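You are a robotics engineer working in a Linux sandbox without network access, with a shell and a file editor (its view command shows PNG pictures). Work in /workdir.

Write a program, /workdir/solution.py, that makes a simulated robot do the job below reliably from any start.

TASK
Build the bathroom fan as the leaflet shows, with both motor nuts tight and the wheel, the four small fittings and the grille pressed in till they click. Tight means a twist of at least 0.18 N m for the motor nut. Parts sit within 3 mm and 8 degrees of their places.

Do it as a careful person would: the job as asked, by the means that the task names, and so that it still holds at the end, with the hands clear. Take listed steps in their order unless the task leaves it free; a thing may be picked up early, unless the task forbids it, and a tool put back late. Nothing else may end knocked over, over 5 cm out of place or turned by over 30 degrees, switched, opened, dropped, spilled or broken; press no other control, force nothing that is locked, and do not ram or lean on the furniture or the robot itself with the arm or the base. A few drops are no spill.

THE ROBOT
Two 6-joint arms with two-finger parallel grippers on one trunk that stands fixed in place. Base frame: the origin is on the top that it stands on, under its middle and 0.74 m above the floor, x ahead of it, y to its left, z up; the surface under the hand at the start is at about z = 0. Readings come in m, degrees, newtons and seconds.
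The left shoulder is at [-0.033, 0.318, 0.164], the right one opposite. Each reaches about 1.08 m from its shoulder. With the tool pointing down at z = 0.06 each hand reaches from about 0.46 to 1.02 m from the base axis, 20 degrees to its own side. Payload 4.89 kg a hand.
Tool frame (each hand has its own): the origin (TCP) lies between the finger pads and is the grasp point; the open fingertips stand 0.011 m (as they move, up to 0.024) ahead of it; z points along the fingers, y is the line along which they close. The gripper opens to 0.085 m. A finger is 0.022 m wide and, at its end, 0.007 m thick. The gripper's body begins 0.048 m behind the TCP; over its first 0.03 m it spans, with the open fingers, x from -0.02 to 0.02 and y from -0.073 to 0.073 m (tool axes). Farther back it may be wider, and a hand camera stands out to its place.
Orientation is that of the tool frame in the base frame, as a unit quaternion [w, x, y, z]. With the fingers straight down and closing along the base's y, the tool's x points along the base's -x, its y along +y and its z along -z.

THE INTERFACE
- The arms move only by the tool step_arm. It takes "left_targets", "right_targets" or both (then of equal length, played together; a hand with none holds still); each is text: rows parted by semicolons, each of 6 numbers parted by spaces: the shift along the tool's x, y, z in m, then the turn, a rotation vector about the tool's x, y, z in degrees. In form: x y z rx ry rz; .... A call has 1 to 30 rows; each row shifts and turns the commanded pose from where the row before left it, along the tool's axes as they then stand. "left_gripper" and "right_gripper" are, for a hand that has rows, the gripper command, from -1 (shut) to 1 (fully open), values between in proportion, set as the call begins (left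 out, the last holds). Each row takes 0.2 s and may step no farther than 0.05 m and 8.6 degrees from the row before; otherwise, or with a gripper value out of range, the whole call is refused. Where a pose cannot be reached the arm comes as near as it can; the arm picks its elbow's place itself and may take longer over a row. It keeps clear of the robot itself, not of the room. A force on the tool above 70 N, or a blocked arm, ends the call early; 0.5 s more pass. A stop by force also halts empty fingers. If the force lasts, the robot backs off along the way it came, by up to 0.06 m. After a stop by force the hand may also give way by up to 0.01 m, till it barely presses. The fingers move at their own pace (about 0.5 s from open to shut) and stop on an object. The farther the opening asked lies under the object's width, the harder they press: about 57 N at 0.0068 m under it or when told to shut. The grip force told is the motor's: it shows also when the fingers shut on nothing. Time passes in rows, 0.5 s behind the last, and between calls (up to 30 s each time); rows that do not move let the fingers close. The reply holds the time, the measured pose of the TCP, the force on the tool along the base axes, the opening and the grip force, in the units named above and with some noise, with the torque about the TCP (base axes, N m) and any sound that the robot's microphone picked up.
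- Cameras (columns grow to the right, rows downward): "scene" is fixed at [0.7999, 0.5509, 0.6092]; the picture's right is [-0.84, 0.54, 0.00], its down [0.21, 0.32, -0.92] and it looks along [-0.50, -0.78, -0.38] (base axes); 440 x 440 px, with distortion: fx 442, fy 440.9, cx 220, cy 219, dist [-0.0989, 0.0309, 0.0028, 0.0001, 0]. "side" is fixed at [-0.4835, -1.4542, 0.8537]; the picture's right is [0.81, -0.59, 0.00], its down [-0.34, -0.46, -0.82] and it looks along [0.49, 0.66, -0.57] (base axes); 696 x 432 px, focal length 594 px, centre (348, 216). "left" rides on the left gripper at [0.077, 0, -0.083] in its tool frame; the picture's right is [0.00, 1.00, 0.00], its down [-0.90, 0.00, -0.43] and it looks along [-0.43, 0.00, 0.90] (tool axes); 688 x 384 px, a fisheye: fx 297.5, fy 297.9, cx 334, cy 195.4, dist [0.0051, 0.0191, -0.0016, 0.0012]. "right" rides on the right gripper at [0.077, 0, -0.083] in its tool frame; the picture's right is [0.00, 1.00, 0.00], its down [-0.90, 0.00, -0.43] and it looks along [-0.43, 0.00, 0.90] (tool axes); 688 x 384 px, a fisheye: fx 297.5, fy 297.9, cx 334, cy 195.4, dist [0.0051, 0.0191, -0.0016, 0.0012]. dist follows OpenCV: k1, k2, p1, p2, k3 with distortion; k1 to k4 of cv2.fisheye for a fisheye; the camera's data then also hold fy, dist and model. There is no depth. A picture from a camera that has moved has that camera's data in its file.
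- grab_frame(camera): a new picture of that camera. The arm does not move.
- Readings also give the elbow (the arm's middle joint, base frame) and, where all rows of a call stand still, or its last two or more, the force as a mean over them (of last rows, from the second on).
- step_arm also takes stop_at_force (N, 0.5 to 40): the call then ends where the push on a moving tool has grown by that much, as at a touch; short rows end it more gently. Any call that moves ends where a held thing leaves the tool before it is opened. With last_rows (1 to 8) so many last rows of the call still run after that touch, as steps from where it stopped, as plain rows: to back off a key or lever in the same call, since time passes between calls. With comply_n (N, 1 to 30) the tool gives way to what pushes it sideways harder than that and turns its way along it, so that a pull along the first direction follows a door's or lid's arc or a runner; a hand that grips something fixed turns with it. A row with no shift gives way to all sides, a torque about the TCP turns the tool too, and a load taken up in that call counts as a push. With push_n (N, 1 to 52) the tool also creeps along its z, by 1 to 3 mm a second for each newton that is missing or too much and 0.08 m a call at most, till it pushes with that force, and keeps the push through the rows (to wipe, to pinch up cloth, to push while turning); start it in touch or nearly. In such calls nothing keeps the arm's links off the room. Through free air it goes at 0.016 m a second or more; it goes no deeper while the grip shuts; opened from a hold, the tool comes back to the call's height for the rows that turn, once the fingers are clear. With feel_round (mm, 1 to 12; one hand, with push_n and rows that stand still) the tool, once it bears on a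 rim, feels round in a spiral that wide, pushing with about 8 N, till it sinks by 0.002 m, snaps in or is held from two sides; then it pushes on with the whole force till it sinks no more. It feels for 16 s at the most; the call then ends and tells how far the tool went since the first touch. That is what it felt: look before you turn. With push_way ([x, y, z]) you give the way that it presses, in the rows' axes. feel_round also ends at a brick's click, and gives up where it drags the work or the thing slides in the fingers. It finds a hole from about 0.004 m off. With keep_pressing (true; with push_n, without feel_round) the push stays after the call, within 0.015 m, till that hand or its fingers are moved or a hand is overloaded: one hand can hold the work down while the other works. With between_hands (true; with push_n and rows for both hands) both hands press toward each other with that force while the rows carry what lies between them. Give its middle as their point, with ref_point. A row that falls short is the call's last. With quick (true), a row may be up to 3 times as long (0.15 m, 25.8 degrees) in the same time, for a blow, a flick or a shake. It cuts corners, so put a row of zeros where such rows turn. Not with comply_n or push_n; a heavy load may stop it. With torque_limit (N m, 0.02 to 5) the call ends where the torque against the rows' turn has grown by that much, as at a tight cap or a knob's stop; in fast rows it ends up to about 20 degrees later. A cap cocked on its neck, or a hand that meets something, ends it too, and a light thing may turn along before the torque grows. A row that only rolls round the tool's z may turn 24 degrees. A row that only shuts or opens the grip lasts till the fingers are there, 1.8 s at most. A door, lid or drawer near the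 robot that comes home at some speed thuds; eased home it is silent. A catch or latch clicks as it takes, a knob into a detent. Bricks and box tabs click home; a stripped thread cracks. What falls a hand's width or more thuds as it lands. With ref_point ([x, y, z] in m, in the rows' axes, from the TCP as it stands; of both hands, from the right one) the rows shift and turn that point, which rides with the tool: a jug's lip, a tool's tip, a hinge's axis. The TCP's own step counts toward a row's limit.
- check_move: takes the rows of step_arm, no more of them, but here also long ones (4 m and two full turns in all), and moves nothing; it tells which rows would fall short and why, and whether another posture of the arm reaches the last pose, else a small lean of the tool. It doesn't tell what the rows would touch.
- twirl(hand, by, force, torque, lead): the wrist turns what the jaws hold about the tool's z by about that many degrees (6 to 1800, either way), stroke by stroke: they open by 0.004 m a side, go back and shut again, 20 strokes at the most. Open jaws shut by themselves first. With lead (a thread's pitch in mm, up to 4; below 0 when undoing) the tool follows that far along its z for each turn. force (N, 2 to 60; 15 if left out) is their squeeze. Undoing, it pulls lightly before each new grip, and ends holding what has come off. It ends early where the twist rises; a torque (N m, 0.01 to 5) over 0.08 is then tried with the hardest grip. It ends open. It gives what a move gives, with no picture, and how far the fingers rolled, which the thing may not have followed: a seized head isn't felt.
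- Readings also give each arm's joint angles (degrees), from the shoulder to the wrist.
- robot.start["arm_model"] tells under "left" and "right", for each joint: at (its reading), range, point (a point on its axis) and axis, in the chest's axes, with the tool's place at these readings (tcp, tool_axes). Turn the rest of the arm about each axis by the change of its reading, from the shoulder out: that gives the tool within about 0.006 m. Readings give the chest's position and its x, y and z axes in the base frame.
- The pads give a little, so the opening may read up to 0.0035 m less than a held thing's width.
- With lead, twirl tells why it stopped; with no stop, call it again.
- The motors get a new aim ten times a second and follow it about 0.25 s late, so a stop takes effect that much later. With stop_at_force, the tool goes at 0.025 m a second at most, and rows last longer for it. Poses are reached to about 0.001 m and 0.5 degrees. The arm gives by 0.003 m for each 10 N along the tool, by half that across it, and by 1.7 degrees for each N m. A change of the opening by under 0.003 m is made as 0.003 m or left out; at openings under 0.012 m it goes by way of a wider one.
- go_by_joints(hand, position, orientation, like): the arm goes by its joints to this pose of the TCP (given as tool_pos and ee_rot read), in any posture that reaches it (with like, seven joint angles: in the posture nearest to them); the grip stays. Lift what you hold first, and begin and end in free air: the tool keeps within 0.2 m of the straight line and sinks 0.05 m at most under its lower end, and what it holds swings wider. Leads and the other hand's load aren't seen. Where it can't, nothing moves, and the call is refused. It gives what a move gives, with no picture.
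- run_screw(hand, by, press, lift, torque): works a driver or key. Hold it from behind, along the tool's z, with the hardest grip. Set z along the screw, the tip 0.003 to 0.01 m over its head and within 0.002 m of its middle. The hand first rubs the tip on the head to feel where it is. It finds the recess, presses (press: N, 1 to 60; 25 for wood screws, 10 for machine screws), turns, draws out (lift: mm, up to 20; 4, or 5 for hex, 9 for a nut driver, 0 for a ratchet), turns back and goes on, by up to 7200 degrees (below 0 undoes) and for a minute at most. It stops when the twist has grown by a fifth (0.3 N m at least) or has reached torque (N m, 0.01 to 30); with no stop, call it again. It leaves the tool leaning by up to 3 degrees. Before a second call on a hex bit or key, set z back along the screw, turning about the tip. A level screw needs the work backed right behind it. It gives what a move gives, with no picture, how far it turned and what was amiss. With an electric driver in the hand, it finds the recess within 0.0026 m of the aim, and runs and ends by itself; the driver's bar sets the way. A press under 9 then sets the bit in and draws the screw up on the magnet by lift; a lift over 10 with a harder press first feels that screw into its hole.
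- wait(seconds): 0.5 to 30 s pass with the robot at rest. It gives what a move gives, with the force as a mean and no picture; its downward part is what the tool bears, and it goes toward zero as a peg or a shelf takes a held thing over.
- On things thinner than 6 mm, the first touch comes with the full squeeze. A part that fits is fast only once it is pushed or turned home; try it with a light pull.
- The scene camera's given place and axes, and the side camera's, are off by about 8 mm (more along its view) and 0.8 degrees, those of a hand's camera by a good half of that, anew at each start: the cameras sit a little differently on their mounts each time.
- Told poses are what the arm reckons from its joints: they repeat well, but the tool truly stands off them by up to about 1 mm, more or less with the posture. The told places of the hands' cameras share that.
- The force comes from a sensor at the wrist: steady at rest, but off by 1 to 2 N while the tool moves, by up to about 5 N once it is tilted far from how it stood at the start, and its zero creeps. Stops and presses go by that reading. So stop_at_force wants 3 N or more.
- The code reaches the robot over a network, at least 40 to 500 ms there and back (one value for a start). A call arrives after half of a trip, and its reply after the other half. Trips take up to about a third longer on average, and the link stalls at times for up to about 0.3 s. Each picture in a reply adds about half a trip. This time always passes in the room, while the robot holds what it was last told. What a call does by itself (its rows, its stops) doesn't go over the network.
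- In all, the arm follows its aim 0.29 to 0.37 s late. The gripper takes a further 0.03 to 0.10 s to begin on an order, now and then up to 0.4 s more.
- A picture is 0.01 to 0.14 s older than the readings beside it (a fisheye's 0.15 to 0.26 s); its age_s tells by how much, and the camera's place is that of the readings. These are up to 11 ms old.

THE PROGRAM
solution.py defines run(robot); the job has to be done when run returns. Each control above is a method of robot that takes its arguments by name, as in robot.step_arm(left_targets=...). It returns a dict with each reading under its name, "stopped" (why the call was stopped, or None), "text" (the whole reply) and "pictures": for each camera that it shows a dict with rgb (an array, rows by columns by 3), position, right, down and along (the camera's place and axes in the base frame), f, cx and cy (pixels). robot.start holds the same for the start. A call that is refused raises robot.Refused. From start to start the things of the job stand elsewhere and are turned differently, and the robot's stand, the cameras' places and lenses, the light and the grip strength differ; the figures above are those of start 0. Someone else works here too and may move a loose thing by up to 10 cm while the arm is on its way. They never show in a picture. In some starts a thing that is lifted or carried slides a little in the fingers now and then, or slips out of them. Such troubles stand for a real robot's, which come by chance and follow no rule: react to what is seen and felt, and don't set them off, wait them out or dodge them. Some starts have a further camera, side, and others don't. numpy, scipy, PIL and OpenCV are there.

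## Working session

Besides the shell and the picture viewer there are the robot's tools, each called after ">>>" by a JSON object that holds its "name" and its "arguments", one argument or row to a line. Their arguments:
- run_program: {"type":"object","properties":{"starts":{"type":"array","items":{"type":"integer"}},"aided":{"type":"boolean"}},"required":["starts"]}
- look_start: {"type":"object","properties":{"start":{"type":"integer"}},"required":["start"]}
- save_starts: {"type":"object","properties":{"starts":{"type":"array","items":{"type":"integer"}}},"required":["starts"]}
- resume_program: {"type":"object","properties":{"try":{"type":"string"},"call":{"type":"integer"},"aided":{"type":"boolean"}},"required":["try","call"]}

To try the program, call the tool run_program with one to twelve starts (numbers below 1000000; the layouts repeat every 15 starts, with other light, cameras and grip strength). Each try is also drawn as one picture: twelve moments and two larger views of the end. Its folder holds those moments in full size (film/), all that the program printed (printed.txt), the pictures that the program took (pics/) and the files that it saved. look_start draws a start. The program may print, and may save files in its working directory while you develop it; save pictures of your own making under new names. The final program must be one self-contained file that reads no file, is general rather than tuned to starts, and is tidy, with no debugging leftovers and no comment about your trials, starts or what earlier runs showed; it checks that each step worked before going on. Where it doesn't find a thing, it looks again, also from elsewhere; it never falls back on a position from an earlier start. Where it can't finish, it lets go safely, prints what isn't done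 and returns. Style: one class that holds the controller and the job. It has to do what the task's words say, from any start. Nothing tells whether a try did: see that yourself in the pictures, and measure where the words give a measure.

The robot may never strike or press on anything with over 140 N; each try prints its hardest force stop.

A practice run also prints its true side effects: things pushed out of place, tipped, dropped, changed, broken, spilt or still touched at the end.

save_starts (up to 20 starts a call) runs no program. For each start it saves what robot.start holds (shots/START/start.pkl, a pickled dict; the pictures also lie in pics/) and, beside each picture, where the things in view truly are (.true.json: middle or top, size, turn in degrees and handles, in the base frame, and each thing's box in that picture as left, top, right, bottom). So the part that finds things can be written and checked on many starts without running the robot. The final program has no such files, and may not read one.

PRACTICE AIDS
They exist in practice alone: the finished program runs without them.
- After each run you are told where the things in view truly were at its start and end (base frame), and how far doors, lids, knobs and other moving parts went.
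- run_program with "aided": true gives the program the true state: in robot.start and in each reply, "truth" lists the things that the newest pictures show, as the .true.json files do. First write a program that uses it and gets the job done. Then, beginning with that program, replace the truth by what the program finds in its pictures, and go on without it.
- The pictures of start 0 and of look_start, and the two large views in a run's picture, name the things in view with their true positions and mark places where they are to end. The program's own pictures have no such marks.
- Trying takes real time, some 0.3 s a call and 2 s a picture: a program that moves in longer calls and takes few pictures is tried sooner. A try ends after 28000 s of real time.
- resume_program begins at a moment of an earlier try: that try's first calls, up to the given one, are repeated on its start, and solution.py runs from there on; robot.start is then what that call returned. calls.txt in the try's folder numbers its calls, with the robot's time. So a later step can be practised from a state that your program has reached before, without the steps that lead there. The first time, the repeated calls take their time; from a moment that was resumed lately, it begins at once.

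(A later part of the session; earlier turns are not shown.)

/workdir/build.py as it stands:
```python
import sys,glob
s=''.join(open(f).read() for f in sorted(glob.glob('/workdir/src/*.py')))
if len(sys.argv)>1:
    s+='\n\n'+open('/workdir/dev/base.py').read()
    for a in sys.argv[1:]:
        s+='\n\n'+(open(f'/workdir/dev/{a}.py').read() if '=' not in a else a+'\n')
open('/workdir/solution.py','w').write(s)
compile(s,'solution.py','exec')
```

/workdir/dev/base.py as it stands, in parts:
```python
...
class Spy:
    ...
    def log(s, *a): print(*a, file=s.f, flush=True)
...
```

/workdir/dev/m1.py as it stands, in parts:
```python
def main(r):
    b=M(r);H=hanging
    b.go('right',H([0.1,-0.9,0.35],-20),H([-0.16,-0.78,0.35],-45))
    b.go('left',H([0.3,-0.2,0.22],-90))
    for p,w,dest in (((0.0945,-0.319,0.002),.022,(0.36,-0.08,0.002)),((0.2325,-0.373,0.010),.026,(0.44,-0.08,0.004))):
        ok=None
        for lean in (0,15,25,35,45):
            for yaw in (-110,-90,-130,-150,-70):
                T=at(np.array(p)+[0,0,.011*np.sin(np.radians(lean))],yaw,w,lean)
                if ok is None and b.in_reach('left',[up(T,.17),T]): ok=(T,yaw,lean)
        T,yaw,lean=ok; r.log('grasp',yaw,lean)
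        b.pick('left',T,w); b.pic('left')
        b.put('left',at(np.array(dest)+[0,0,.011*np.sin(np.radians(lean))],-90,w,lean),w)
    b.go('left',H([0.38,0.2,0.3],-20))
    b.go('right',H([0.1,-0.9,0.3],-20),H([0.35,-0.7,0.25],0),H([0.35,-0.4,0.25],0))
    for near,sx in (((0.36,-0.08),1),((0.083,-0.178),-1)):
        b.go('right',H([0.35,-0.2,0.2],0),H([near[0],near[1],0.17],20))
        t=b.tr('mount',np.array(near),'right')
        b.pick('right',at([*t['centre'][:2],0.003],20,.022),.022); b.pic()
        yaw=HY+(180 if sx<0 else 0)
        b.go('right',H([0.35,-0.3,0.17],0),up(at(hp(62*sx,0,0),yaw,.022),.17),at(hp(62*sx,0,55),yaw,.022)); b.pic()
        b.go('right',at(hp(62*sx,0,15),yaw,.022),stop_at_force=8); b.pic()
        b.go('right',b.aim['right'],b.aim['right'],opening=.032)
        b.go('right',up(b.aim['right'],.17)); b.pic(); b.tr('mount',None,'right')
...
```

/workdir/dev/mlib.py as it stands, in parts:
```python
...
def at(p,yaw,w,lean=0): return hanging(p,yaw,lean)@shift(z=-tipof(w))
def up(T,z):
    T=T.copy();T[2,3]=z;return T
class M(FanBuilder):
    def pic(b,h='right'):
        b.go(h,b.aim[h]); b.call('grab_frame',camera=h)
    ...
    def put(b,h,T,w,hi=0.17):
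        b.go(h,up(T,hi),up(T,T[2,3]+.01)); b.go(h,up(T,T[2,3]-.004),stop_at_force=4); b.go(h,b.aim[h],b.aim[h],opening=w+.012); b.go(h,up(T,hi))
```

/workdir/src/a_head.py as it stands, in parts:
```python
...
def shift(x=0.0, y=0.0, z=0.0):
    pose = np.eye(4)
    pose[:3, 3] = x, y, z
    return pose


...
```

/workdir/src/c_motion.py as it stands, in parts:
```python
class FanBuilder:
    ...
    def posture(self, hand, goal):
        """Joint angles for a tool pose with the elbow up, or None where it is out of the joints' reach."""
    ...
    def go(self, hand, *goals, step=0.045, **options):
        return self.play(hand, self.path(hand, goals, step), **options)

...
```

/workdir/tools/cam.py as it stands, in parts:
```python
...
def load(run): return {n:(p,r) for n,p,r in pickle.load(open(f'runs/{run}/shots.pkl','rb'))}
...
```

```bash
cd /workdir && cut -c1-200 runs/005_start0/printed.txt | head -60; tail -42 runs/005_start0/solution.py | cut -c1-220
```

```text
        return s.last
    def shot(s,cam,name):
        r=s.r.grab_frame(camera=cam)
        p=r['pictures'][cam]
        s.shots.append((name,p,{k:v for k,v in r.items() if k!='pictures'}))
        cv2.imwrite(name+'.png',p['rgb'][:,:,::-1])
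        return p
    def save(s): pickle.dump(s.shots,open('shots.pkl','wb'))
    def log(s,*a):
        with open('log.txt','a') as f: print(*a,file=f)
    def raw(s,h,rows,grip=None,**kw):
        a={h+'_targets':s.txt(rows)}
        if grip is not None: a[h+'_gripper']=grip
        s.last=s.r.step_arm(**a,**kw); l=s.last
        s.log(h,'raw',np.round(np.sum(rows,0),4),len(rows),l[h+'_tool_pos'],l[h+'_ee_rot'],'F',l[h+'_ft_force'],l[h+'_ft_torque'],'gap',l[h+'_finger_gap'],l[h+'_grasp_force'],l['stopped'],l['time_s'])
        return l
CAM=np.array([0.077,0,-0.083]); ALONG=np.array([-0.43,0,0.903])
def campose(c,R): return np.array(c)-R@CAM
def aim(t,R,d): return campose(np.array(t)-R@ALONG*d,R)
Z=[0,0,0,0,0,0]
def run(robot):
    e=Ex(robot)
    def chk(h,p,R):
        p0,R0=e.pose(h)
        hi=np.array(p)+[0,0,0.12]
        rows=e.rows(p0,R0,hi,R,10,200)+e.rows(hi,R,np.array(p),R,0.02,200)
        r=robot.check_move(**{h+'_targets':e.txt(rows)})
        e.log(h,p,np.round(R[:,0],2),np.round(R[:,2],2),{k:v for k,v in r.items() if k not in('pictures','text','stopped')} if not hasattr(e,'once') else '',r['text'][:330].replace('\n',' | '))
        e.once=1
    chk('left',[0.233,-0.39,0.03],down(-90))
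    chk('left',[0.095,-0.319,0.026],down(-90))
    chk('right',[0.233,-0.39,0.03],down(0))
    e.go('right',[-0.05,-0.88,0.35],down(-30)); e.go('right',[-0.16,-0.78,0.35],down(-45))
    e.go('left',[0.3,-0.15,0.3],down(-90))
    for p in ([0.233,-0.39,0.03],[0.095,-0.319,0.026],[0.065,-0.302,0.026],[0.156,-0.316,0.026],[0.054,-0.204,0.026],[0.132,-0.133,0.026]):
        for yaw,tilt in ((-90,0),(-90,-15),(-30,0)):
            chk('left',p,down(yaw)@Ry(tilt))
    e.go('left',[0.17,-0.20,0.22],down(-90)); e.raw('left',[Z]); e.shot('left','l0')
    e.go('left',[0.25,-0.17,0.11],down(-90)); e.raw('left',[Z]); e.shot('left','l1')
    e.go('left',[0.10,-0.22,0.11],down(-90)); e.raw('left',[Z]); e.shot('left','l2')
    e.go('left',[0.23,-0.34,0.11],down(-90)); e.raw('left',[Z]); e.shot('left','l3');e.shot('side','s');e.shot('scene','sc')
    e.save()
```

```bash
cd /workdir && grep -a "^left \[\|^right \[" runs/005_start0/log.txt | cut -c1-150 | head -24; python3 - <<'E'
import json,glob,numpy as np
P=[]
for s in range(15):
    T={}
    for f in glob.glob(f'shots/{s}/pics/*.true.json'):
        for t in json.load(open(f))['things']: T[(t['name'],tuple(t['centre']))]=t
    for t in T.values():
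        if t['name'] in('motor mount','motor nut'):
            d=np.array(t['centre'][:2])-[.06,-.42]
            P.append((round(float(np.hypot(*d)),3),round(float(np.degrees(np.arctan2(d[1],d[0])))),s,t['name'][6],t['centre']))
for p in sorted(P):
    if p[0]<.27: print(p[:4],end=' ')
E
```

```text
left [0.233, -0.39, 0.03] [-0.  1.  0.] [ 0.  0. -1.] {'left hand would fall short': 'row 1, 2, 3, 4, 5, 6, 7 (row 1: the arm would meet the other arm
left [0.095, -0.319, 0.026] [-0.  1.  0.] [ 0.  0. -1.]  left hand would fall short: row 1, 2, 3, 4, 5, 6, 7 (row 1: the arm would meet the other arm;
right [0.233, -0.39, 0.03] [-1.  0.  0.] [ 0.  0. -1.]  right hand would fall short: row 1, 2, 3, 4, 5, 6, 7 (row 1: the arm would meet the robot's bo
left [0.233, -0.39, 0.03] [-0.  1.  0.] [ 0.  0. -1.]  every row is in reach
left [0.233, -0.39, 0.03] [-0.    0.97 -0.26] [ 0.   -0.26 -0.97]  every row is in reach
left [0.233, -0.39, 0.03] [-0.87  0.5   0.  ] [ 0.  0. -1.]  left hand would fall short: row 1, 2, 3, 4 (row 1: the arm would meet the other arm; shor
left [0.095, -0.319, 0.026] [-0.  1.  0.] [ 0.  0. -1.]  left hand would fall short: row 1, 2, 3, 4, 5, 6, 7 (row 1: the arm would meet the other arm;
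left [0.095, -0.319, 0.026] [-0.    0.97 -0.26] [ 0.   -0.26 -0.97]  left hand would fall short: row 5, 6, 7 (row 5: the arm would meet the other arm;
left [0.095, -0.319, 0.026] [-0.87  0.5   0.  ] [ 0.  0. -1.]  left hand would fall short: row 1, 2, 3, 4, 5, 6, 7 (row 1: the arm would meet the othe
left [0.065, -0.302, 0.026] [-0.  1.  0.] [ 0.  0. -1.]  left hand would fall short: row 3, 4, 5, 6, 7 (row 3: the arm would meet the other arm; short
left [0.065, -0.302, 0.026] [-0.    0.97 -0.26] [ 0.   -0.26 -0.97]  every row is in reach
left [0.065, -0.302, 0.026] [-0.87  0.5   0.  ] [ 0.  0. -1.]  left hand would fall short: row 1, 2, 3, 4, 5, 6, 7 (row 1: the arm would meet the othe
left [0.156, -0.316, 0.026] [-0.  1.  0.] [ 0.  0. -1.]  left hand would fall short: row 7 (row 7: the arm would meet the robot's body; short by 0.021
left [0.156, -0.316, 0.026] [-0.    0.97 -0.26] [ 0.   -0.26 -0.97]  left hand would fall short: row 5, 6, 7 (row 5: the arm would meet the robot's bo
left [0.156, -0.316, 0.026] [-0.87  0.5   0.  ] [ 0.  0. -1.]  left hand would fall short: row 1, 2, 3, 4, 5, 6, 7 (row 1: the arm would meet the othe
left [0.054, -0.204, 0.026] [-0.  1.  0.] [ 0.  0. -1.]  every row is in reach
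left [0.054, -0.204, 0.026] [-0.    0.97 -0.26] [ 0.   -0.26 -0.97]  every row is in reach
left [0.054, -0.204, 0.026] [-0.87  0.5   0.  ] [ 0.  0. -1.]  every row is in reach
left [0.132, -0.133, 0.026] [-0.  1.  0.] [ 0.  0. -1.]  every row is in reach
left [0.132, -0.133, 0.026] [-0.    0.97 -0.26] [ 0.   -0.26 -0.97]  every row is in reach
left [0.132, -0.133, 0.026] [-0.87  0.5   0.  ] [ 0.  0. -1.]  every row is in reach
(0.107, 71, 0, 'm') (0.118, 88, 5, 'n') (0.128, 74, 1, 'm') (0.141, 62, 5, 'm') (0.142, 47, 13, 'm') (0.142, 81, 4, 'n') (0.144, 75, 6, 'm') (0.154, 80, 9, 'n') (0.155, 47, 8, 'n') (0.165, 41, 3, 'n') (0.166, 85, 12, 'n') (0.174, 9, 7, 'n') (0.175, 79, 8, 'm') (0.176, 10, 1, 'n') (0.176, 10, 3, 'n') (0.176, 10, 4, 'n') (0.176, 10, 5, 'n') (0.176, 10, 6, 'n') (0.176, 10, 8, 'n') (0.176, 10, 9, 'n') (0.176, 10, 11, 'n') (0.176, 10, 12, 'n') (0.176, 10, 14, 'n') (0.179, 15, 0, 'n') (0.18, 18, 10, 'n') (0.182, 65, 12, 'm') (0.183, 70, 10, 'n') (0.184, 66, 14, 'm') (0.187, 48, 1, 'n') (0.191, 19, 2, 'n') (0.192, 15, 13, 'n') (0.193, 48, 7, 'n') (0.204, 25, 4, 'm') (0.204, 67, 3, 'm') (0.216, 92, 11, 'm') (0.226, 89, 6, 'n') (0.243, 85, 0, 'm') (0.249, 74, 8, 'm') (0.259, 76, 10, 'm') 
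```

```bash
cd /workdir && cat > dev/r1.py <<'E'
def main(r):
    b=M(r);H=hanging
    def study(h,leans):
        for rad,be in ((.09,70),(.107,71),(.118,90),(.14,45),(.175,10),(.19,48),(.2,70)):
            p=np.array([.06+rad*np.cos(np.radians(be)),-.42+rad*np.sin(np.radians(be)),.008])
            out=[]
            for lean in leans:
                s=''
                for dy in (range(-60,61,20) if lean>=0 else range(120,241,20)):
                    T=at(p,be+180+dy,.022,lean)
                    if b.posture(h,T) is None: s+='j'; continue
                    rows=b.rows(b.aim[h],[T])
                    t=r.r.check_move(**{h+'_targets':rows})['text']
                    s+='O' if 'fall short' not in t else 'a' if 'other arm' in t else 'b' if 'body' in t else '?'
                    if s[-1]=='?' : r.log(t[:200])
                out.append('%d:%s'%(lean,s))
            print(h[0],rad,be,*out)
    b.go('left',H([0.38,0.2,0.3],-20))
    b.go('right',H([0.4,-0.7,0.3],0),H([0.4,-0.2,0.25],0))
    study('right',(-38,30,45,60))
    b.go('right',H([0.4,-0.7,0.3],0),H([0.1,-0.9,0.35],-20),H([-0.16,-0.78,0.35],-45))
    b.go('left',H([0.25,-0.1,0.22],-90))
    study('left',(-30,0,20,40,60))
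E
python3 build.py mlib r1
```

```text
(no output)
```

>>> {"name": "run_program", "arguments": {
  "starts": [0],
  "aided": true
}}

```text
start 0: the program ran to its end; ended at 32 s after 203 calls; force stops 0; side effects: none; picture: runs/008_start0/film.png
truly, at the start (base frame, m): fan housing middle [0.35, -0.568, 0.041], turned -86.0 degrees; motor mount middle [0.095, -0.319, 0.006], turned -152.0 degrees; fan motor middle [0.325, -0.855, 0.038], turned -90.0 degrees; motor mount middle [0.083, -0.178, 0.006], turned 159.0 degrees; duct collar middle [0.44, -0.949, 0.051], turned -124.0 degrees; motor nut middle [0.265, -0.13, 0.008], turned -90.0 degrees; motor capacitor middle [0.308, -0.976, 0.019], turned -60.0 degrees; motor nut middle [0.233, -0.373, 0.014], turned 159.0 degrees; blower wheel middle [0.432, -0.825, 0.019], turned -90.0 degrees; fan grille middle [0.383, -0.3, 0.023], turned -90.0 degrees; fan receptacle middle [0.242, -0.805, 0.021], turned -90.0 degrees; cable gland middle [0.147, -0.971, 0.014], turned 29.0 degrees; humidity sensor middle [0.242, -0.97, 0.022], turned -90.0 degrees; orange crew t-shirt middle [0.192, 0.143, 0.044], its own corners (two of the hem, then the upper outer ends) [[0.098, 0.135, 0.003], [0.202, 0.162, 0.002], [0.111, 0.014, 0.012], [0.123, 0.202, 0.001]], the middle of its top edge [0.302, 0.111, 0.004], 12% lying open; fan parts board middle [0.35, -0.89, 0.006], turned -90.0 degrees; fan grille board middle [0.35, -0.3, 0.006], turned -90.0 degrees
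truly, at the end (base frame, m): fan housing middle [0.35, -0.568, 0.041], turned -86.0 degrees; motor mount middle [0.095, -0.319, 0.006], turned -152.0 degrees; fan motor middle [0.325, -0.855, 0.038], turned -90.0 degrees; motor mount middle [0.083, -0.178, 0.006], turned 159.0 degrees; duct collar middle [0.44, -0.949, 0.051], turned -124.0 degrees; motor nut middle [0.265, -0.13, 0.008], turned -90.0 degrees; motor capacitor middle [0.308, -0.976, 0.019], turned -60.0 degrees; motor nut middle [0.233, -0.373, 0.014], turned 159.0 degrees; blower wheel middle [0.432, -0.825, 0.019], turned -90.0 degrees; fan grille middle [0.383, -0.3, 0.023], turned -90.0 degrees; fan receptacle middle [0.242, -0.805, 0.021], turned -90.0 degrees; cable gland middle [0.147, -0.971, 0.014], turned 29.0 degrees; humidity sensor middle [0.242, -0.97, 0.022], turned -90.0 degrees; orange crew t-shirt middle [0.192, 0.143, 0.044], its own corners (two of the hem, then the upper outer ends) [[0.098, 0.135, 0.003], [0.202, 0.162, 0.002], [0.111, 0.014, 0.012], [0.123, 0.202, 0.001]], the middle of its top edge [0.302, 0.111, 0.004], 12% lying open; fan grille board middle [0.35, -0.3, 0.006], turned -90.0 degrees
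r 0.09 70 -38:jjjjjjj 30:jjjjjjj 45:jjjjjjj 60:jjjjjjj
r 0.107 71 -38:jjjjjjj 30:jjjjjjj 45:jjjjjjj 60:jjjjjjj
r 0.118 90 -38:jjjjjjj 30:jjjjjjj 45:jjjjjjj 60:jjjjjjj
r 0.14 45 -38:jjjjjjj 30:jjjjjjj 45:jjjjjjj 60:jjjjjjj
r 0.175 10 -38:jjjjjjj 30:jjjjjjj 45:jjjjjjj 60:jjjjjjj
r 0.19 48 -38:jjjjjjj 30:jjjjjjj 45:jjjjjjj 60:jjjjjjj
r 0.2 70 -38:jjjjjjj 30:jjjjjjj 45:jjjjjjj 60:jjjjjjj
l 0.09 70 -30:baaaajb 0:baaaaab 20:baaaaaa 40:aaajjja 60:aajjjjj
l 0.107 71 -30:baaaajb 0:baaaaab 20:baaaaaa 40:aaajjja 60:aajjjjj
l 0.118 90 -30:aaajjbb 0:bbaaabb 20:baaaaba 40:aaaaaaa 60:ajjjjjb
l 0.14 45 -30:bbaaaaj 0:bOOOObb 20:bbaaaab 40:baaaajj 60:baajjjj
l 0.175 10 -30:bbaaajj 0:OOOOOOO 20:bOaaaaa 40:bbaaajj 60:bbaajjj
l 0.19 48 -30:bObaaaj 0:OOOOOOO 20:OOOOOOO 40:bbaaaaa 60:bbaajjj
l 0.2 70 -30:OObbajO 0:OOOOOOO 20:OOOOOOO 40:OOaaaaO 60:ObaajjO
```

```bash
cd /workdir && sed -i 's/(range(-60,61,20) if lean>=0 else range(120,241,20))/(range(-60,61,20) if lean<=0 else range(120,241,20))/' dev/r1.py && sed -i "s/study('right',(-38,30,45,60))/study('right',(-38,-25,30,45,60))/; s/study('left',(-30,0,20,40,60))/study('left',(-35,-20,20,40,60))/" dev/r1.py && python3 build.py mlib r1
```

```text
(no output)
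```

>>> {"name": "run_program", "arguments": {
  "starts": [0],
  "aided": true
}}

```text
start 0: the program ran to its end; ended at 50 s after 434 calls; force stops 0; side effects: none; picture: runs/009_start0/film.png
truly, at the start (base frame, m): fan housing middle [0.35, -0.568, 0.041], turned -86.0 degrees; motor mount middle [0.095, -0.319, 0.006], turned -152.0 degrees; fan motor middle [0.325, -0.855, 0.038], turned -90.0 degrees; motor mount middle [0.083, -0.178, 0.006], turned 159.0 degrees; duct collar middle [0.44, -0.949, 0.051], turned -124.0 degrees; motor nut middle [0.265, -0.13, 0.008], turned -90.0 degrees; motor capacitor middle [0.308, -0.976, 0.019], turned -60.0 degrees; motor nut middle [0.233, -0.373, 0.014], turned 159.0 degrees; blower wheel middle [0.432, -0.825, 0.019], turned -90.0 degrees; fan grille middle [0.383, -0.3, 0.023], turned -90.0 degrees; fan receptacle middle [0.242, -0.805, 0.021], turned -90.0 degrees; cable gland middle [0.147, -0.971, 0.014], turned 29.0 degrees; humidity sensor middle [0.242, -0.97, 0.022], turned -90.0 degrees; orange crew t-shirt middle [0.192, 0.143, 0.044], its own corners (two of the hem, then the upper outer ends) [[0.098, 0.135, 0.003], [0.202, 0.162, 0.002], [0.111, 0.014, 0.012], [0.123, 0.202, 0.001]], the middle of its top edge [0.302, 0.111, 0.004], 12% lying open; fan parts board middle [0.35, -0.89, 0.006], turned -90.0 degrees; fan grille board middle [0.35, -0.3, 0.006], turned -90.0 degrees
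truly, at the end (base frame, m): fan housing middle [0.35, -0.568, 0.041], turned -86.0 degrees; motor mount middle [0.095, -0.319, 0.006], turned -152.0 degrees; fan motor middle [0.325, -0.855, 0.038], turned -90.0 degrees; motor mount middle [0.083, -0.178, 0.006], turned 159.0 degrees; duct collar middle [0.44, -0.949, 0.051], turned -124.0 degrees; motor nut middle [0.265, -0.13, 0.008], turned -90.0 degrees; motor capacitor middle [0.308, -0.976, 0.019], turned -60.0 degrees; motor nut middle [0.233, -0.373, 0.014], turned 159.0 degrees; blower wheel middle [0.432, -0.825, 0.019], turned -90.0 degrees; fan grille middle [0.383, -0.3, 0.023], turned -90.0 degrees; fan receptacle middle [0.242, -0.805, 0.021], turned -90.0 degrees; cable gland middle [0.147, -0.971, 0.014], turned 29.0 degrees; humidity sensor middle [0.242, -0.97, 0.022], turned -90.0 degrees; orange crew t-shirt middle [0.192, 0.143, 0.044], its own corners (two of the hem, then the upper outer ends) [[0.098, 0.135, 0.003], [0.202, 0.162, 0.002], [0.111, 0.014, 0.012], [0.123, 0.202, 0.001]], the middle of its top edge [0.302, 0.111, 0.004], 12% lying open; fan grille board middle [0.35, -0.3, 0.006], turned -90.0 degrees
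r 0.09 70 -38:bbbObbj -25:jjjjjjj 30:jbbbbjj 45:bbbObbb 60:bbOOObb
r 0.107 71 -38:bbOOObj -25:jbbbjjj 30:bbbbbjj 45:bbOOObb 60:bbOOOOb
r 0.118 90 -38:jbOOObb -25:bbOObjj 30:bbbOObj 45:bOOOObb 60:bOOOOOb
r 0.14 45 -38:jjOOOOO -25:jOOOObj 30:bbOOOOj 45:bOOOOOO 60:OOOOOOO
r 0.175 10 -38:jj?OOOO -25:jj?OOOO 30:bOOOOOO 45:OOOOOOO 60:OOOOOOO
r 0.19 48 -38:jjOOOOO -25:jjOOOOO 30:OOOOOOO 45:OOOOOOO 60:OOOOOOO
r 0.2 70 -38:jjOOOOO -25:?jOOOOO 30:OOOOOOO 45:OOOOOOO 60:OOOOObb
l 0.09 70 -35:bbbObbb -20:bbbbbbb 20:bbbaajb 40:bbbObjb 60:bbbObjb
l 0.107 71 -35:bbOOObb -20:bbbObbb 20:bbaa?bb 40:bbOO?jb 60:bbOObjb
l 0.118 90 -35:bbOObbb -20:bbOOObb 20:bbaaabb 40:bbObbbb 60:bOObjbb
l 0.14 45 -35:OOOOOOO -20:OOOOOOb 20:OOOOOOj 40:OOOOOOj 60:OOOOOOj
l 0.175 10 -35:jjOOOOO -20:OOOOOOO 20:OOOOOOO 40:jjOOOOO 60:jjjOOOO
l 0.19 48 -35:OOOOOOO -20:OOOOOOO 20:OOOOOOj 40:OOOOOOj 60:OOOOOOj
l 0.2 70 -35:OOOOOOb -20:OOOOOOO 20:OOOOOjO 40:OOOOOjb 60:OOOOOjb
```

```bash
cd /workdir
python3 - <<'E'
s=open('dev/m1.py').read()
i=s.index("    b.go('right',H([0.1,-0.9,0.35]");j=s.index("    for near,sx")
s=s[:i]+'''    b.go('left',H([0.38,0.2,0.3],-20))
    b.go('right',H([0.4,-0.7,0.3],0),H([0.4,-0.25,0.25],20))
    for p,w,dest,yaw,lean in (((0.0945,-0.319,0.002),.022,(0.36,-0.08,0.002),71,50),((0.2325,-0.373,0.008),.026,(0.44,-0.08,0.003),15,35)):
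        T=at(p,yaw,w,lean)@shift(x=.011); P=T@shift(z=-.06)
        b.go('right',up(T@shift(z=-.15),.2),P,opening=w+.016); b.pic(); b.go('right',T,T,step=.02); b.go('right',T,T,opening=0)
        b.go('right',up(T,T[2,3]+.02),up(P,P[2,3]+.02),up(T@shift(z=-.15),.2)); b.pic()
        b.put('right',at(dest,50,w,lean)@shift(x=.011),w,.12)
'''+s[j:]
open('dev/m1.py','w').write(s)
E
python3 build.py mlib m1
```

```text
(no output)
```

>>> {"name": "run_program", "arguments": {
  "starts": [0],
  "aided": true
}}

```text
start 0: the program ran to its end; ended at 112 s after 83 calls; force stops 1, the hardest at 70 N; side effects: none; picture: runs/010_start0/film.png
truly, at the start (base frame, m): fan housing middle [0.35, -0.568, 0.041], turned -86.0 degrees; motor mount middle [0.095, -0.319, 0.006], turned -152.0 degrees; fan motor middle [0.325, -0.855, 0.038], turned -90.0 degrees; motor mount middle [0.083, -0.178, 0.006], turned 159.0 degrees; duct collar middle [0.44, -0.949, 0.051], turned -124.0 degrees; motor nut middle [0.265, -0.13, 0.008], turned -90.0 degrees; motor capacitor middle [0.308, -0.976, 0.019], turned -60.0 degrees; motor nut middle [0.233, -0.373, 0.014], turned 159.0 degrees; blower wheel middle [0.432, -0.825, 0.019], turned -90.0 degrees; fan grille middle [0.383, -0.3, 0.023], turned -90.0 degrees; fan receptacle middle [0.242, -0.805, 0.021], turned -90.0 degrees; cable gland middle [0.147, -0.971, 0.014], turned 29.0 degrees; humidity sensor middle [0.242, -0.97, 0.022], turned -90.0 degrees; orange crew t-shirt middle [0.192, 0.143, 0.044], its own corners (two of the hem, then the upper outer ends) [[0.098, 0.135, 0.003], [0.202, 0.162, 0.002], [0.111, 0.014, 0.012], [0.123, 0.202, 0.001]], the middle of its top edge [0.302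, 0.111, 0.004], 12% lying open; fan parts board middle [0.35, -0.89, 0.006], turned -90.0 degrees; fan grille board middle [0.35, -0.3, 0.006], turned -90.0 degrees
truly, at the end (base frame, m): fan housing middle [0.349, -0.568, 0.041], turned -86.0 degrees; motor mount middle [0.353, -0.625, 0.026], turned 81.0 degrees; fan motor middle [0.349, -0.563, 0.037], turned -87.0 degrees; motor mount middle [0.083, -0.178, 0.006], turned 160.0 degrees; duct collar middle [0.44, -0.949, 0.051], turned -124.0 degrees; motor nut middle [0.265, -0.13, 0.008], turned -90.0 degrees; motor capacitor middle [0.31, -0.975, 0.019], turned 29.0 degrees; motor nut middle [0.44, -0.08, 0.008], turned -166.0 degrees; blower wheel middle [0.432, -0.825, 0.019], turned -90.0 degrees; fan grille middle [0.383, -0.3, 0.023], turned -90.0 degrees; fan receptacle middle [0.242, -0.805, 0.021], turned -90.0 degrees; cable gland middle [0.147, -0.971, 0.014], turned 29.0 degrees; humidity sensor middle [0.242, -0.97, 0.022], turned -90.0 degrees; fan leaflet middle [0.618, -0.555, 0.133], turned -89.0 degrees; fan grille board middle [0.35, -0.3, 0.006], turned -90.0 degrees; orange crew t-shirt middle [0.192, 0.143, 0.044], its own corners (two of the hem, then the upper outer ends) [[0.098, 0.135, 0.003], [0.202, 0.162, 0.002], [0.111, 0.014, 0.012], [0.123, 0.202, 0.001]], the middle of its top edge [0.302, 0.111, 0.004], 12% lying open
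```

```bash
cd /workdir && cut -c1-230 runs/010_start0/log.txt | grep -v " pic " | sed 's/z\[[-0. ]* -1.00\]//' | sed -n 3,90p
```

```text
3 t10 R x17 {'right_gripper': -0.106} [114.0 -264.4 65.0] yaw 70.7 z[-0.25 -0.72 -0.64] F [-0.8 -1.4 -1.5] Tz 0.01 g 38.1/0
4 t11 R x1  [113.7 -264.8 64.9] yaw 70.8 z[-0.25 -0.72 -0.64] F [-0.6 -1.4 -1.4] Tz -0.02 g 38.1/0
6 t13 R x5  [98.8 -308.2 26.6] yaw 70.8 z[-0.25 -0.72 -0.64] F [0.0 -0.2 -1.6] Tz -0.03 g 38.1/0
7 t14 R x2 {'right_gripper': -1.0} [98.9 -308.1 26.7] yaw 70.8 z[-0.25 -0.72 -0.64] F [-0.4 0.2 -0.6] Tz 0.03 g 18.9/57
8 t16 R x6  [98.9 -308.0 32.2] yaw 70.8 z[-0.25 -0.72 -0.64] F [-0.4 -0.7 -0.9] Tz 0.00 g 18.9/57 right hand out of reach, approached as far as the arm can: row 1 (row 1: the arm would meet the robot's body; short by 0.014 m and 0
9 t16 R x1  [98.8 -308.0 32.2] yaw 70.8 z[-0.25 -0.72 -0.64] F [-0.5 -0.7 -1.1] Tz 0.01 g 18.9/57
11 t20 R x11  [366.3 -70.1 37.2] yaw 50.5 z[-0.48 -0.59 -0.65] F [-1.3 -1.9 -0.4] Tz -0.04 g 18.9/56
12 t21 R x1 {'stop_at_force': 4} [366.6 -70.1 26.7] yaw 50.3 z[-0.49 -0.59 -0.64] F [-1.5 -2.2 0.9] Tz -0.02 g 18.9/56 stopped in row 1 (right hand): the force on the tool changed by as much as was asked; the commanded pose now li
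13 t22 R x2 {'right_gripper': -0.2} [366.6 -70.1 26.6] yaw 50.3 z[-0.49 -0.59 -0.64] F [-1.5 -2.3 -0.3] Tz -0.03 g 34.4/0
14 t24 R x3  [367.4 -71.4 119.9] yaw 49.9 z[-0.50 -0.58 -0.64] F [-1.4 -2.0 -0.8] Tz -0.04 g 34.4/0
15 t26 R x10 {'right_gripper': -0.012} [269.8 -363.1 83.6] yaw 14.7 z[-0.56 -0.15 -0.82] F [-0.9 -2.7 0.3] Tz -0.19 g 42.4/0
16 t27 R x1  [269.7 -362.8 83.5] yaw 14.8 z[-0.56 -0.15 -0.82] F [-0.9 -2.9 0.1] Tz -0.20 g 42.4/0
18 t29 R x5  [236.4 -372.2 33.9] yaw 14.8 z[-0.56 -0.15 -0.82] F [-2.1 -1.3 0.7] Tz -0.07 g 42.4/0
19 t30 R x2 {'right_gripper': -1.0} [236.5 -372.1 33.9] yaw 14.8 z[-0.56 -0.15 -0.82] F [-1.7 -1.3 1.1] Tz -0.08 g 25.6/57
20 t33 R x6  [319.4 -349.8 200.3] yaw 14.8 z[-0.56 -0.15 -0.82] F [-1.4 -2.3 -0.2] Tz -0.16 g 25.6/57
21 t34 R x1  [319.7 -349.9 200.1] yaw 14.8 z[-0.56 -0.15 -0.82] F [-1.3 -2.5 0.0] Tz -0.19 g 25.6/57
23 t36 R x9  [442.4 -77.1 39.1] yaw 50.0 z[-0.37 -0.44 -0.82] F [-0.5 -1.3 -0.4] Tz -0.04 g 25.6/56
24 t38 R x1 {'stop_at_force': 4} [442.3 -77.4 28.0] yaw 50.0 z[-0.37 -0.44 -0.82] F [-0.9 -1.2 0.9] Tz 0.00 g 25.6/57 stopped in row 1 (right hand): the force on the tool changed by as much as was asked; the commanded pose now lie
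25 t39 R x2 {'right_gripper': -0.106} [442.3 -77.4 28.0] yaw 50.0 z[-0.37 -0.44 -0.82] F [-0.9 -1.3 0.5] Tz -0.01 g 38.4/0
26 t40 R x3  [442.8 -76.4 120.6] yaw 50.0 z[-0.37 -0.44 -0.82] F [-0.1 -2.1 0.1] Tz -0.12 g 38.4/0
27 t44 R x14  [360.0 -80.2 170.1] yaw 19.8  F [0.2 -1.0 -0.4] Tz 0.01 g 38.4/0
  truth motor mount [0.359, -0.08, 0.006] -172.0 0 [0.0, 0.012] {}
  truth motor mount [0.083, -0.178, 0.006] 159.0 0 [0.0, 0.012] {}
29 t46 R x5 {'right_gripper': -0.106} [359.4 -79.8 67.2] yaw 19.8  F [0.4 -0.9 -0.5] Tz 0.01 g 38.4/0
30 t47 R x3  [359.7 -79.5 27.7] yaw 19.8  F [1.1 -1.0 -0.3] Tz 0.02 g 38.4/0
31 t49 R x2 {'right_gripper': -1.0} [359.7 -79.5 27.9] yaw 19.8  F [1.1 -0.7 0.9] Tz 0.03 g 18.4/57
32 t50 R x4  [358.8 -80.1 170.3] yaw 19.8  F [0.0 -0.8 -1.0] Tz 0.00 g 18.4/57
33 t51 R x1  [358.8 -80.1 170.4] yaw 19.8  F [0.1 -0.9 -1.2] Tz -0.01 g 18.4/57
35 t56 R x19  [352.8 -625.5 78.5] yaw -86.5  F [1.1 -1.1 -0.8] Tz 0.01 g 18.4/57
36 t57 R x1  [352.8 -625.2 78.6] yaw -86.5  F [1.1 -1.2 -0.6] Tz 0.01 g 18.4/57
38 t59 R x1 {'stop_at_force': 8} [353.4 -625.8 47.6] yaw -86.5  F [0.5 -1.2 0.3] Tz 0.02 g 21.1/56 stopped in row 1 (right hand): the force on the tool changed by as much as was asked; the commanded pose now lie
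39 t60 R x1  [353.4 -625.8 47.6] yaw -86.5  F [0.6 -1.1 -0.2] Tz 0.03 g 21.1/56
41 t61 R x2 {'right_gripper': -0.247} [353.3 -625.8 47.6] yaw -86.5  F [0.4 -1.1 -0.3] Tz 0.02 g 32.0/0
42 t63 R x3  [352.6 -625.1 170.2] yaw -86.5  F [-0.3 -0.7 -1.3] Tz 0.00 g 32.0/0
43 t64 R x1  [352.6 -625.1 170.0] yaw -86.5  F [-0.1 -0.8 -1.2] Tz 0.00 g 32.0/0
  truth motor mount [0.353, -0.625, 0.026] 81.0 0 [0.02, 0.032] {}
  truth motor mount [0.083, -0.178, 0.006] 159.0 0 [0.0, 0.012] {}
46 t68 R x17  [81.2 -178.4 169.5] yaw 20.1 z[0.01 0.00 -1.00] F [0.4 -0.7 -1.0] Tz -0.01 g 32.0/0
  truth motor mount [0.083, -0.178, 0.006] 159.0 0 [0.0, 0.012] {}
  truth motor mount [0.353, -0.625, 0.026] 81.0 0 [0.02, 0.032] {}
48 t70 R x5 {'right_gripper': -0.106} [81.6 -178.2 67.4] yaw 20.0 z[0.01 0.00 -1.00] F [0.3 -1.0 -0.7] Tz 0.02 g 38.1/0
49 t71 R x3  [81.6 -178.0 35.6] yaw 20.0 z[0.01 0.00 -1.00] F [-0.1 0.0 0.0] Tz 0.01 g 38.1/0 right hand out of reach, approached as far as the arm can: row 2 (row 2: the arm would meet the robot's body; short by 0.009 m and 0.0 d
50 t72 R x2 {'right_gripper': -1.0} [81.1 -178.4 36.0] yaw 20.0  F [0.5 -1.2 0.3] Tz 0.00 g 17.6/0 right hand out of reach, approached as far as the arm can: row 1 (row 1: the arm would meet the robot's body; sho
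51 t74 R x3  [82.9 -177.7 169.2] yaw 20.0  F [0.8 -0.8 -0.8] Tz 0.01 g 17.6/0 stops so far: 1, the hardest at 70 N
52 t74 R x1  [83.0 -177.6 169.4] yaw 20.0  F [1.1 -0.6 -0.7] Tz 0.01 g 17.6/0 stops so far: 1, the hardest at 70 N
54 t80 R x22  [344.8 -501.6 79.4] yaw -266.2  F [0.8 -0.1 -0.4] Tz 0.00 g 17.6/0 stops so far: 1, the hardest at 70 N
55 t81 R x1  [344.7 -501.5 79.3] yaw -266.3  F [0.5 -0.1 -0.5] Tz 0.00 g 17.6/0 stops so far: 1, the hardest at 70 N
57 t84 R x1 {'stop_at_force': 8} [345.3 -501.9 42.3] yaw -266.3  F [0.8 -0.8 0.9] Tz 0.01 g 17.9/1 stops so far: 1, the hardest at 70 N stopped in row 1 (right hand): the force on the tool changed by as much as 
58 t84 R x1  [345.4 -501.9 42.3] yaw -266.3  F [0.5 -0.6 0.5] Tz -0.01 g 17.9/1 stops so far: 1, the hardest at 70 N
60 t86 R x2 {'right_gripper': -0.247} [345.4 -501.8 42.2] yaw -266.3  F [0.5 -0.6 0.2] Tz 0.01 g 32.0/0 stops so far: 1, the hardest at 70 N
61 t87 R x3  [344.0 -500.8 169.8] yaw -266.3  F [0.0 -0.7 -0.7] Tz -0.02 g 32.0/0 stops so far: 1, the hardest at 70 N
62 t88 R x1  [344.1 -500.9 169.9] yaw -266.3  F [0.2 -1.0 -0.7] Tz -0.01 g 32.0/0 stops so far: 1, the hardest at 70 N
  truth motor mount [0.353, -0.625, 0.026] 81.0 0 [0.02, 0.032] {}
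  truth motor mount [0.083, -0.178, 0.006] 160.0 0 [0.0, 0.012] {}
65 t94 R x23  [323.6 -854.7 170.1] yaw -90.3  F [0.5 -1.5 -1.0] Tz 0.00 g 32.0/0 stops so far: 1, the hardest at 70 N
  truth fan motor [0.325, -0.855, 0.038] -90.0 0 [0.006, 0.07] {}
67 t96 R x5 {'right_gripper': 0.6} [322.9 -855.0 83.0] yaw -90.3  F [0.2 -0.8 -0.4] Tz 0.01 g 68.0/0 stops so far: 1, the hardest at 70 N
68 t97 R x4  [323.1 -855.3 43.1] yaw -90.3  F [0.5 0.0 -0.2] Tz 0.02 g 68.0/0 stops so far: 1, the hardest at 70 N
69 t99 R x2 {'right_gripper': -1.0} [323.1 -855.2 43.3] yaw -90.3  F [1.5 -0.2 -0.1] Tz -0.01 g 52.0/57 stops so far: 1, the hardest at 70 N
70 t101 R x4  [322.4 -854.6 200.1] yaw -90.3  F [0.8 -0.5 -4.9] Tz 0.00 g 52.0/57 stops so far: 1, the hardest at 70 N
71 t102 R x1  [322.5 -854.8 200.0] yaw -90.3  F [0.8 -0.4 -5.3] Tz 0.01 g 52.0/56 stops so far: 1, the hardest at 70 N
73 t104 R x10  [348.5 -563.3 66.5] yaw -86.6 z[0.01 -0.01 -1.00] F [0.7 -0.5 -3.8] Tz 0.01 g 52.0/56 stops so far: 1, the hardest at 70 N
74 t105 R x1  [348.4 -563.6 66.4] yaw -86.6 z[0.01 -0.01 -1.00] F [0.8 -0.3 -3.7] Tz 0.00 g 52.0/57 stops so far: 1, the hardest at 70 N
76 t108 R x1 {'stop_at_force': 12} [349.0 -564.1 43.5] yaw -86.8 z[0.00 -0.01 -1.00] F [0.5 -1.0 -4.9] Tz 0.01 g 52.0/57 stops so far: 1, the hardest at 70 N stopped in row 1 (right hand): the force on the tool changed by as much 
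77 t108 R x1  [349.0 -564.1 43.4] yaw -86.8 z[0.01 -0.00 -1.00] F [1.5 -1.4 -4.4] Tz -0.01 g 52.0/57 stops so far: 1, the hardest at 70 N
79 t110 R x2 {'right_gripper': 0.553} [348.9 -564.2 43.4] yaw -86.8 z[0.01 -0.00 -1.00] F [0.8 -1.4 -0.4] Tz 0.00 g 66.4/0 stops so far: 1, the hardest at 70 N
80 t111 R x3  [349.3 -564.6 170.1] yaw -86.8 z[0.01 -0.01 -1.00] F [-0.1 -0.4 -0.4] Tz 0.00 g 66.4/0 stops so far: 1, the hardest at 70 N
81 t112 R x1  [349.4 -564.7 170.0] yaw -86.8  F [0.0 -0.5 -0.5] Tz -0.01 g 66.4/0 stops so far: 1, the hardest at 70 N
  truth motor mount [0.353, -0.625, 0.026] 81.0 2 [0.02, 0.033] {}
  truth fan motor [0.349, -0.563, 0.037] -87.0 4 [-0.001, 0.074] {}
  truth motor mount [0.083, -0.178, 0.006] 160.0 0 [0.0, 0.012] {}
  truth motor nut [0.265, -0.13, 0.008] -90.0 0 [0.0, 0.015] {}
  truth motor capacitor [0.31, -0.975, 0.019] 29.0 90 [0.004, 0.033] {}
  truth motor nut [0.44, -0.08, 0.008] -166.0 0 [0.0, 0.015] {}
```

View /workdir/runs/010_start0/film.png

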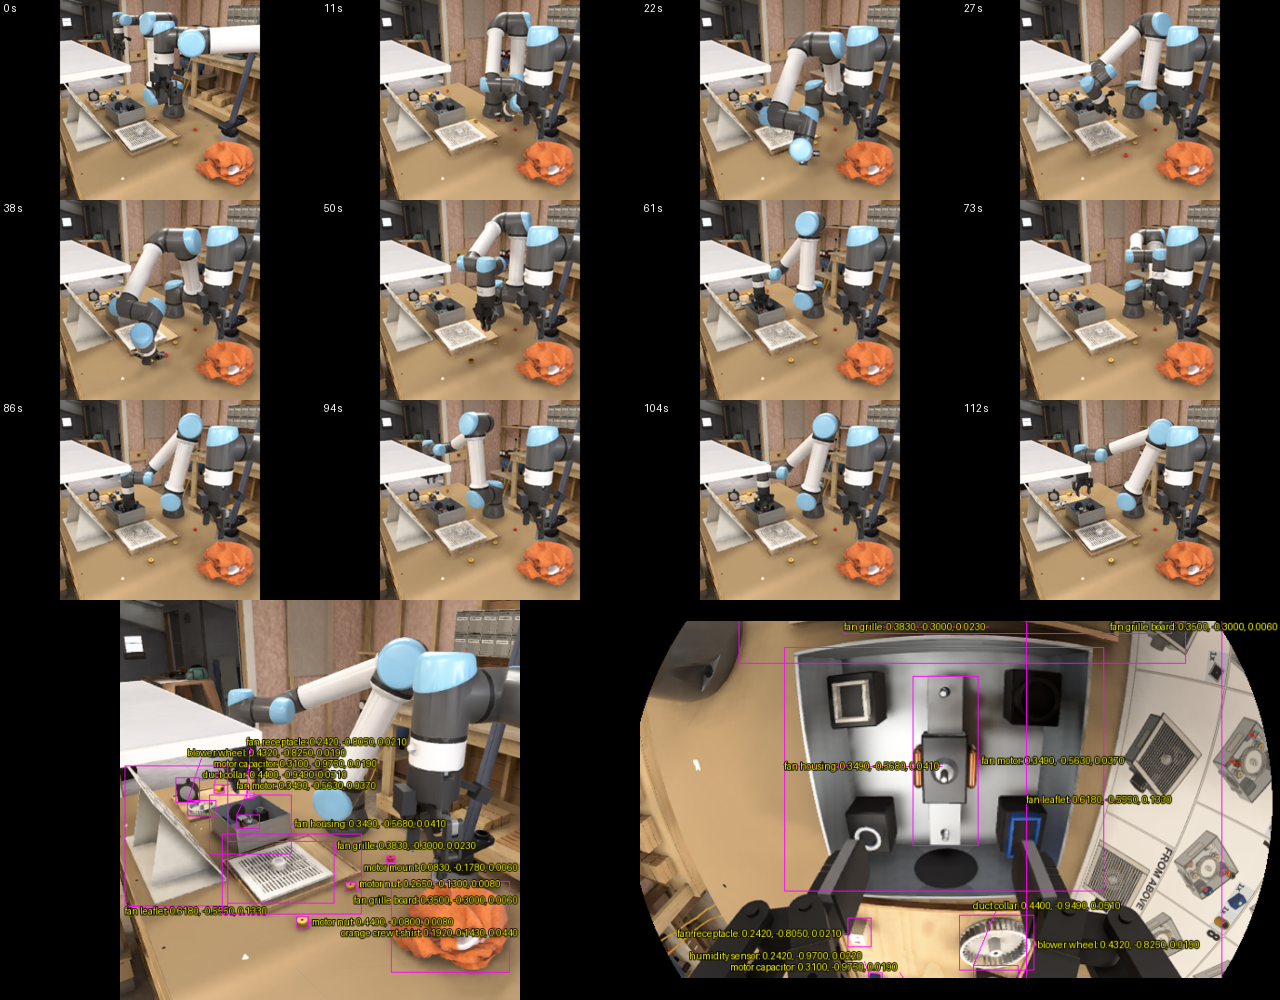

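```bash
cd /workdir && grep -E "^(8|12|49|50) " runs/010_start0/log.txt | cut -c100-900; sed -n 48,52p runs/010_start0/calls.txt | cut -c1-200; python3 - <<'E'
import pickle,cv2,numpy as np
S={n:p for n,p,r in pickle.load(open('runs/010_start0/shots.pkl','rb'))}
print(list(S))
ims=[S[k]['rgb'] for k in ('5','34','37','40','44','75')]
im=np.vstack([np.hstack(ims[i:i+2]) for i in (0,2,4)])
cv2.imwrite('view/a.png',im[:,:,::-1])
E
```

```text
ight hand out of reach, approached as far as the arm can: row 1 (row 1: the arm would meet the robot's body; short by 0.014 m and 0.0 degrees)
 Tz -0.02 g 18.9/56 stopped in row 1 (right hand): the force on the tool changed by as much as was asked; the commanded pose now lies on the row's line, as far along as the tool got
 hand out of reach, approached as far as the arm can: row 2 (row 2: the arm would meet the robot's body; short by 0.009 m and 0.0 degrees)
 Tz 0.00 g 17.6/0 right hand out of reach, approached as far as the arm can: row 1 (row 1: the arm would meet the robot's body; short by 0.009 m and 0.0 degrees) stops so far: 1, the hardest at 70 N stopped in row 2 (right hand): the force on the tool passed its limit at 70 N (the readings are from after the stop); the commanded pose is now the measured one
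48 70.2 s step_arm
49 71.3 s step_arm
50 72.2 s step_arm
51 73.5 s step_arm
52 74.4 s step_arm
['5', '10', '17', '22', '28', '34', '37', '40', '44', '45', '47', '53', '56', '59', '63', '64', '66', '72', '75', '78', '82', '83']
```

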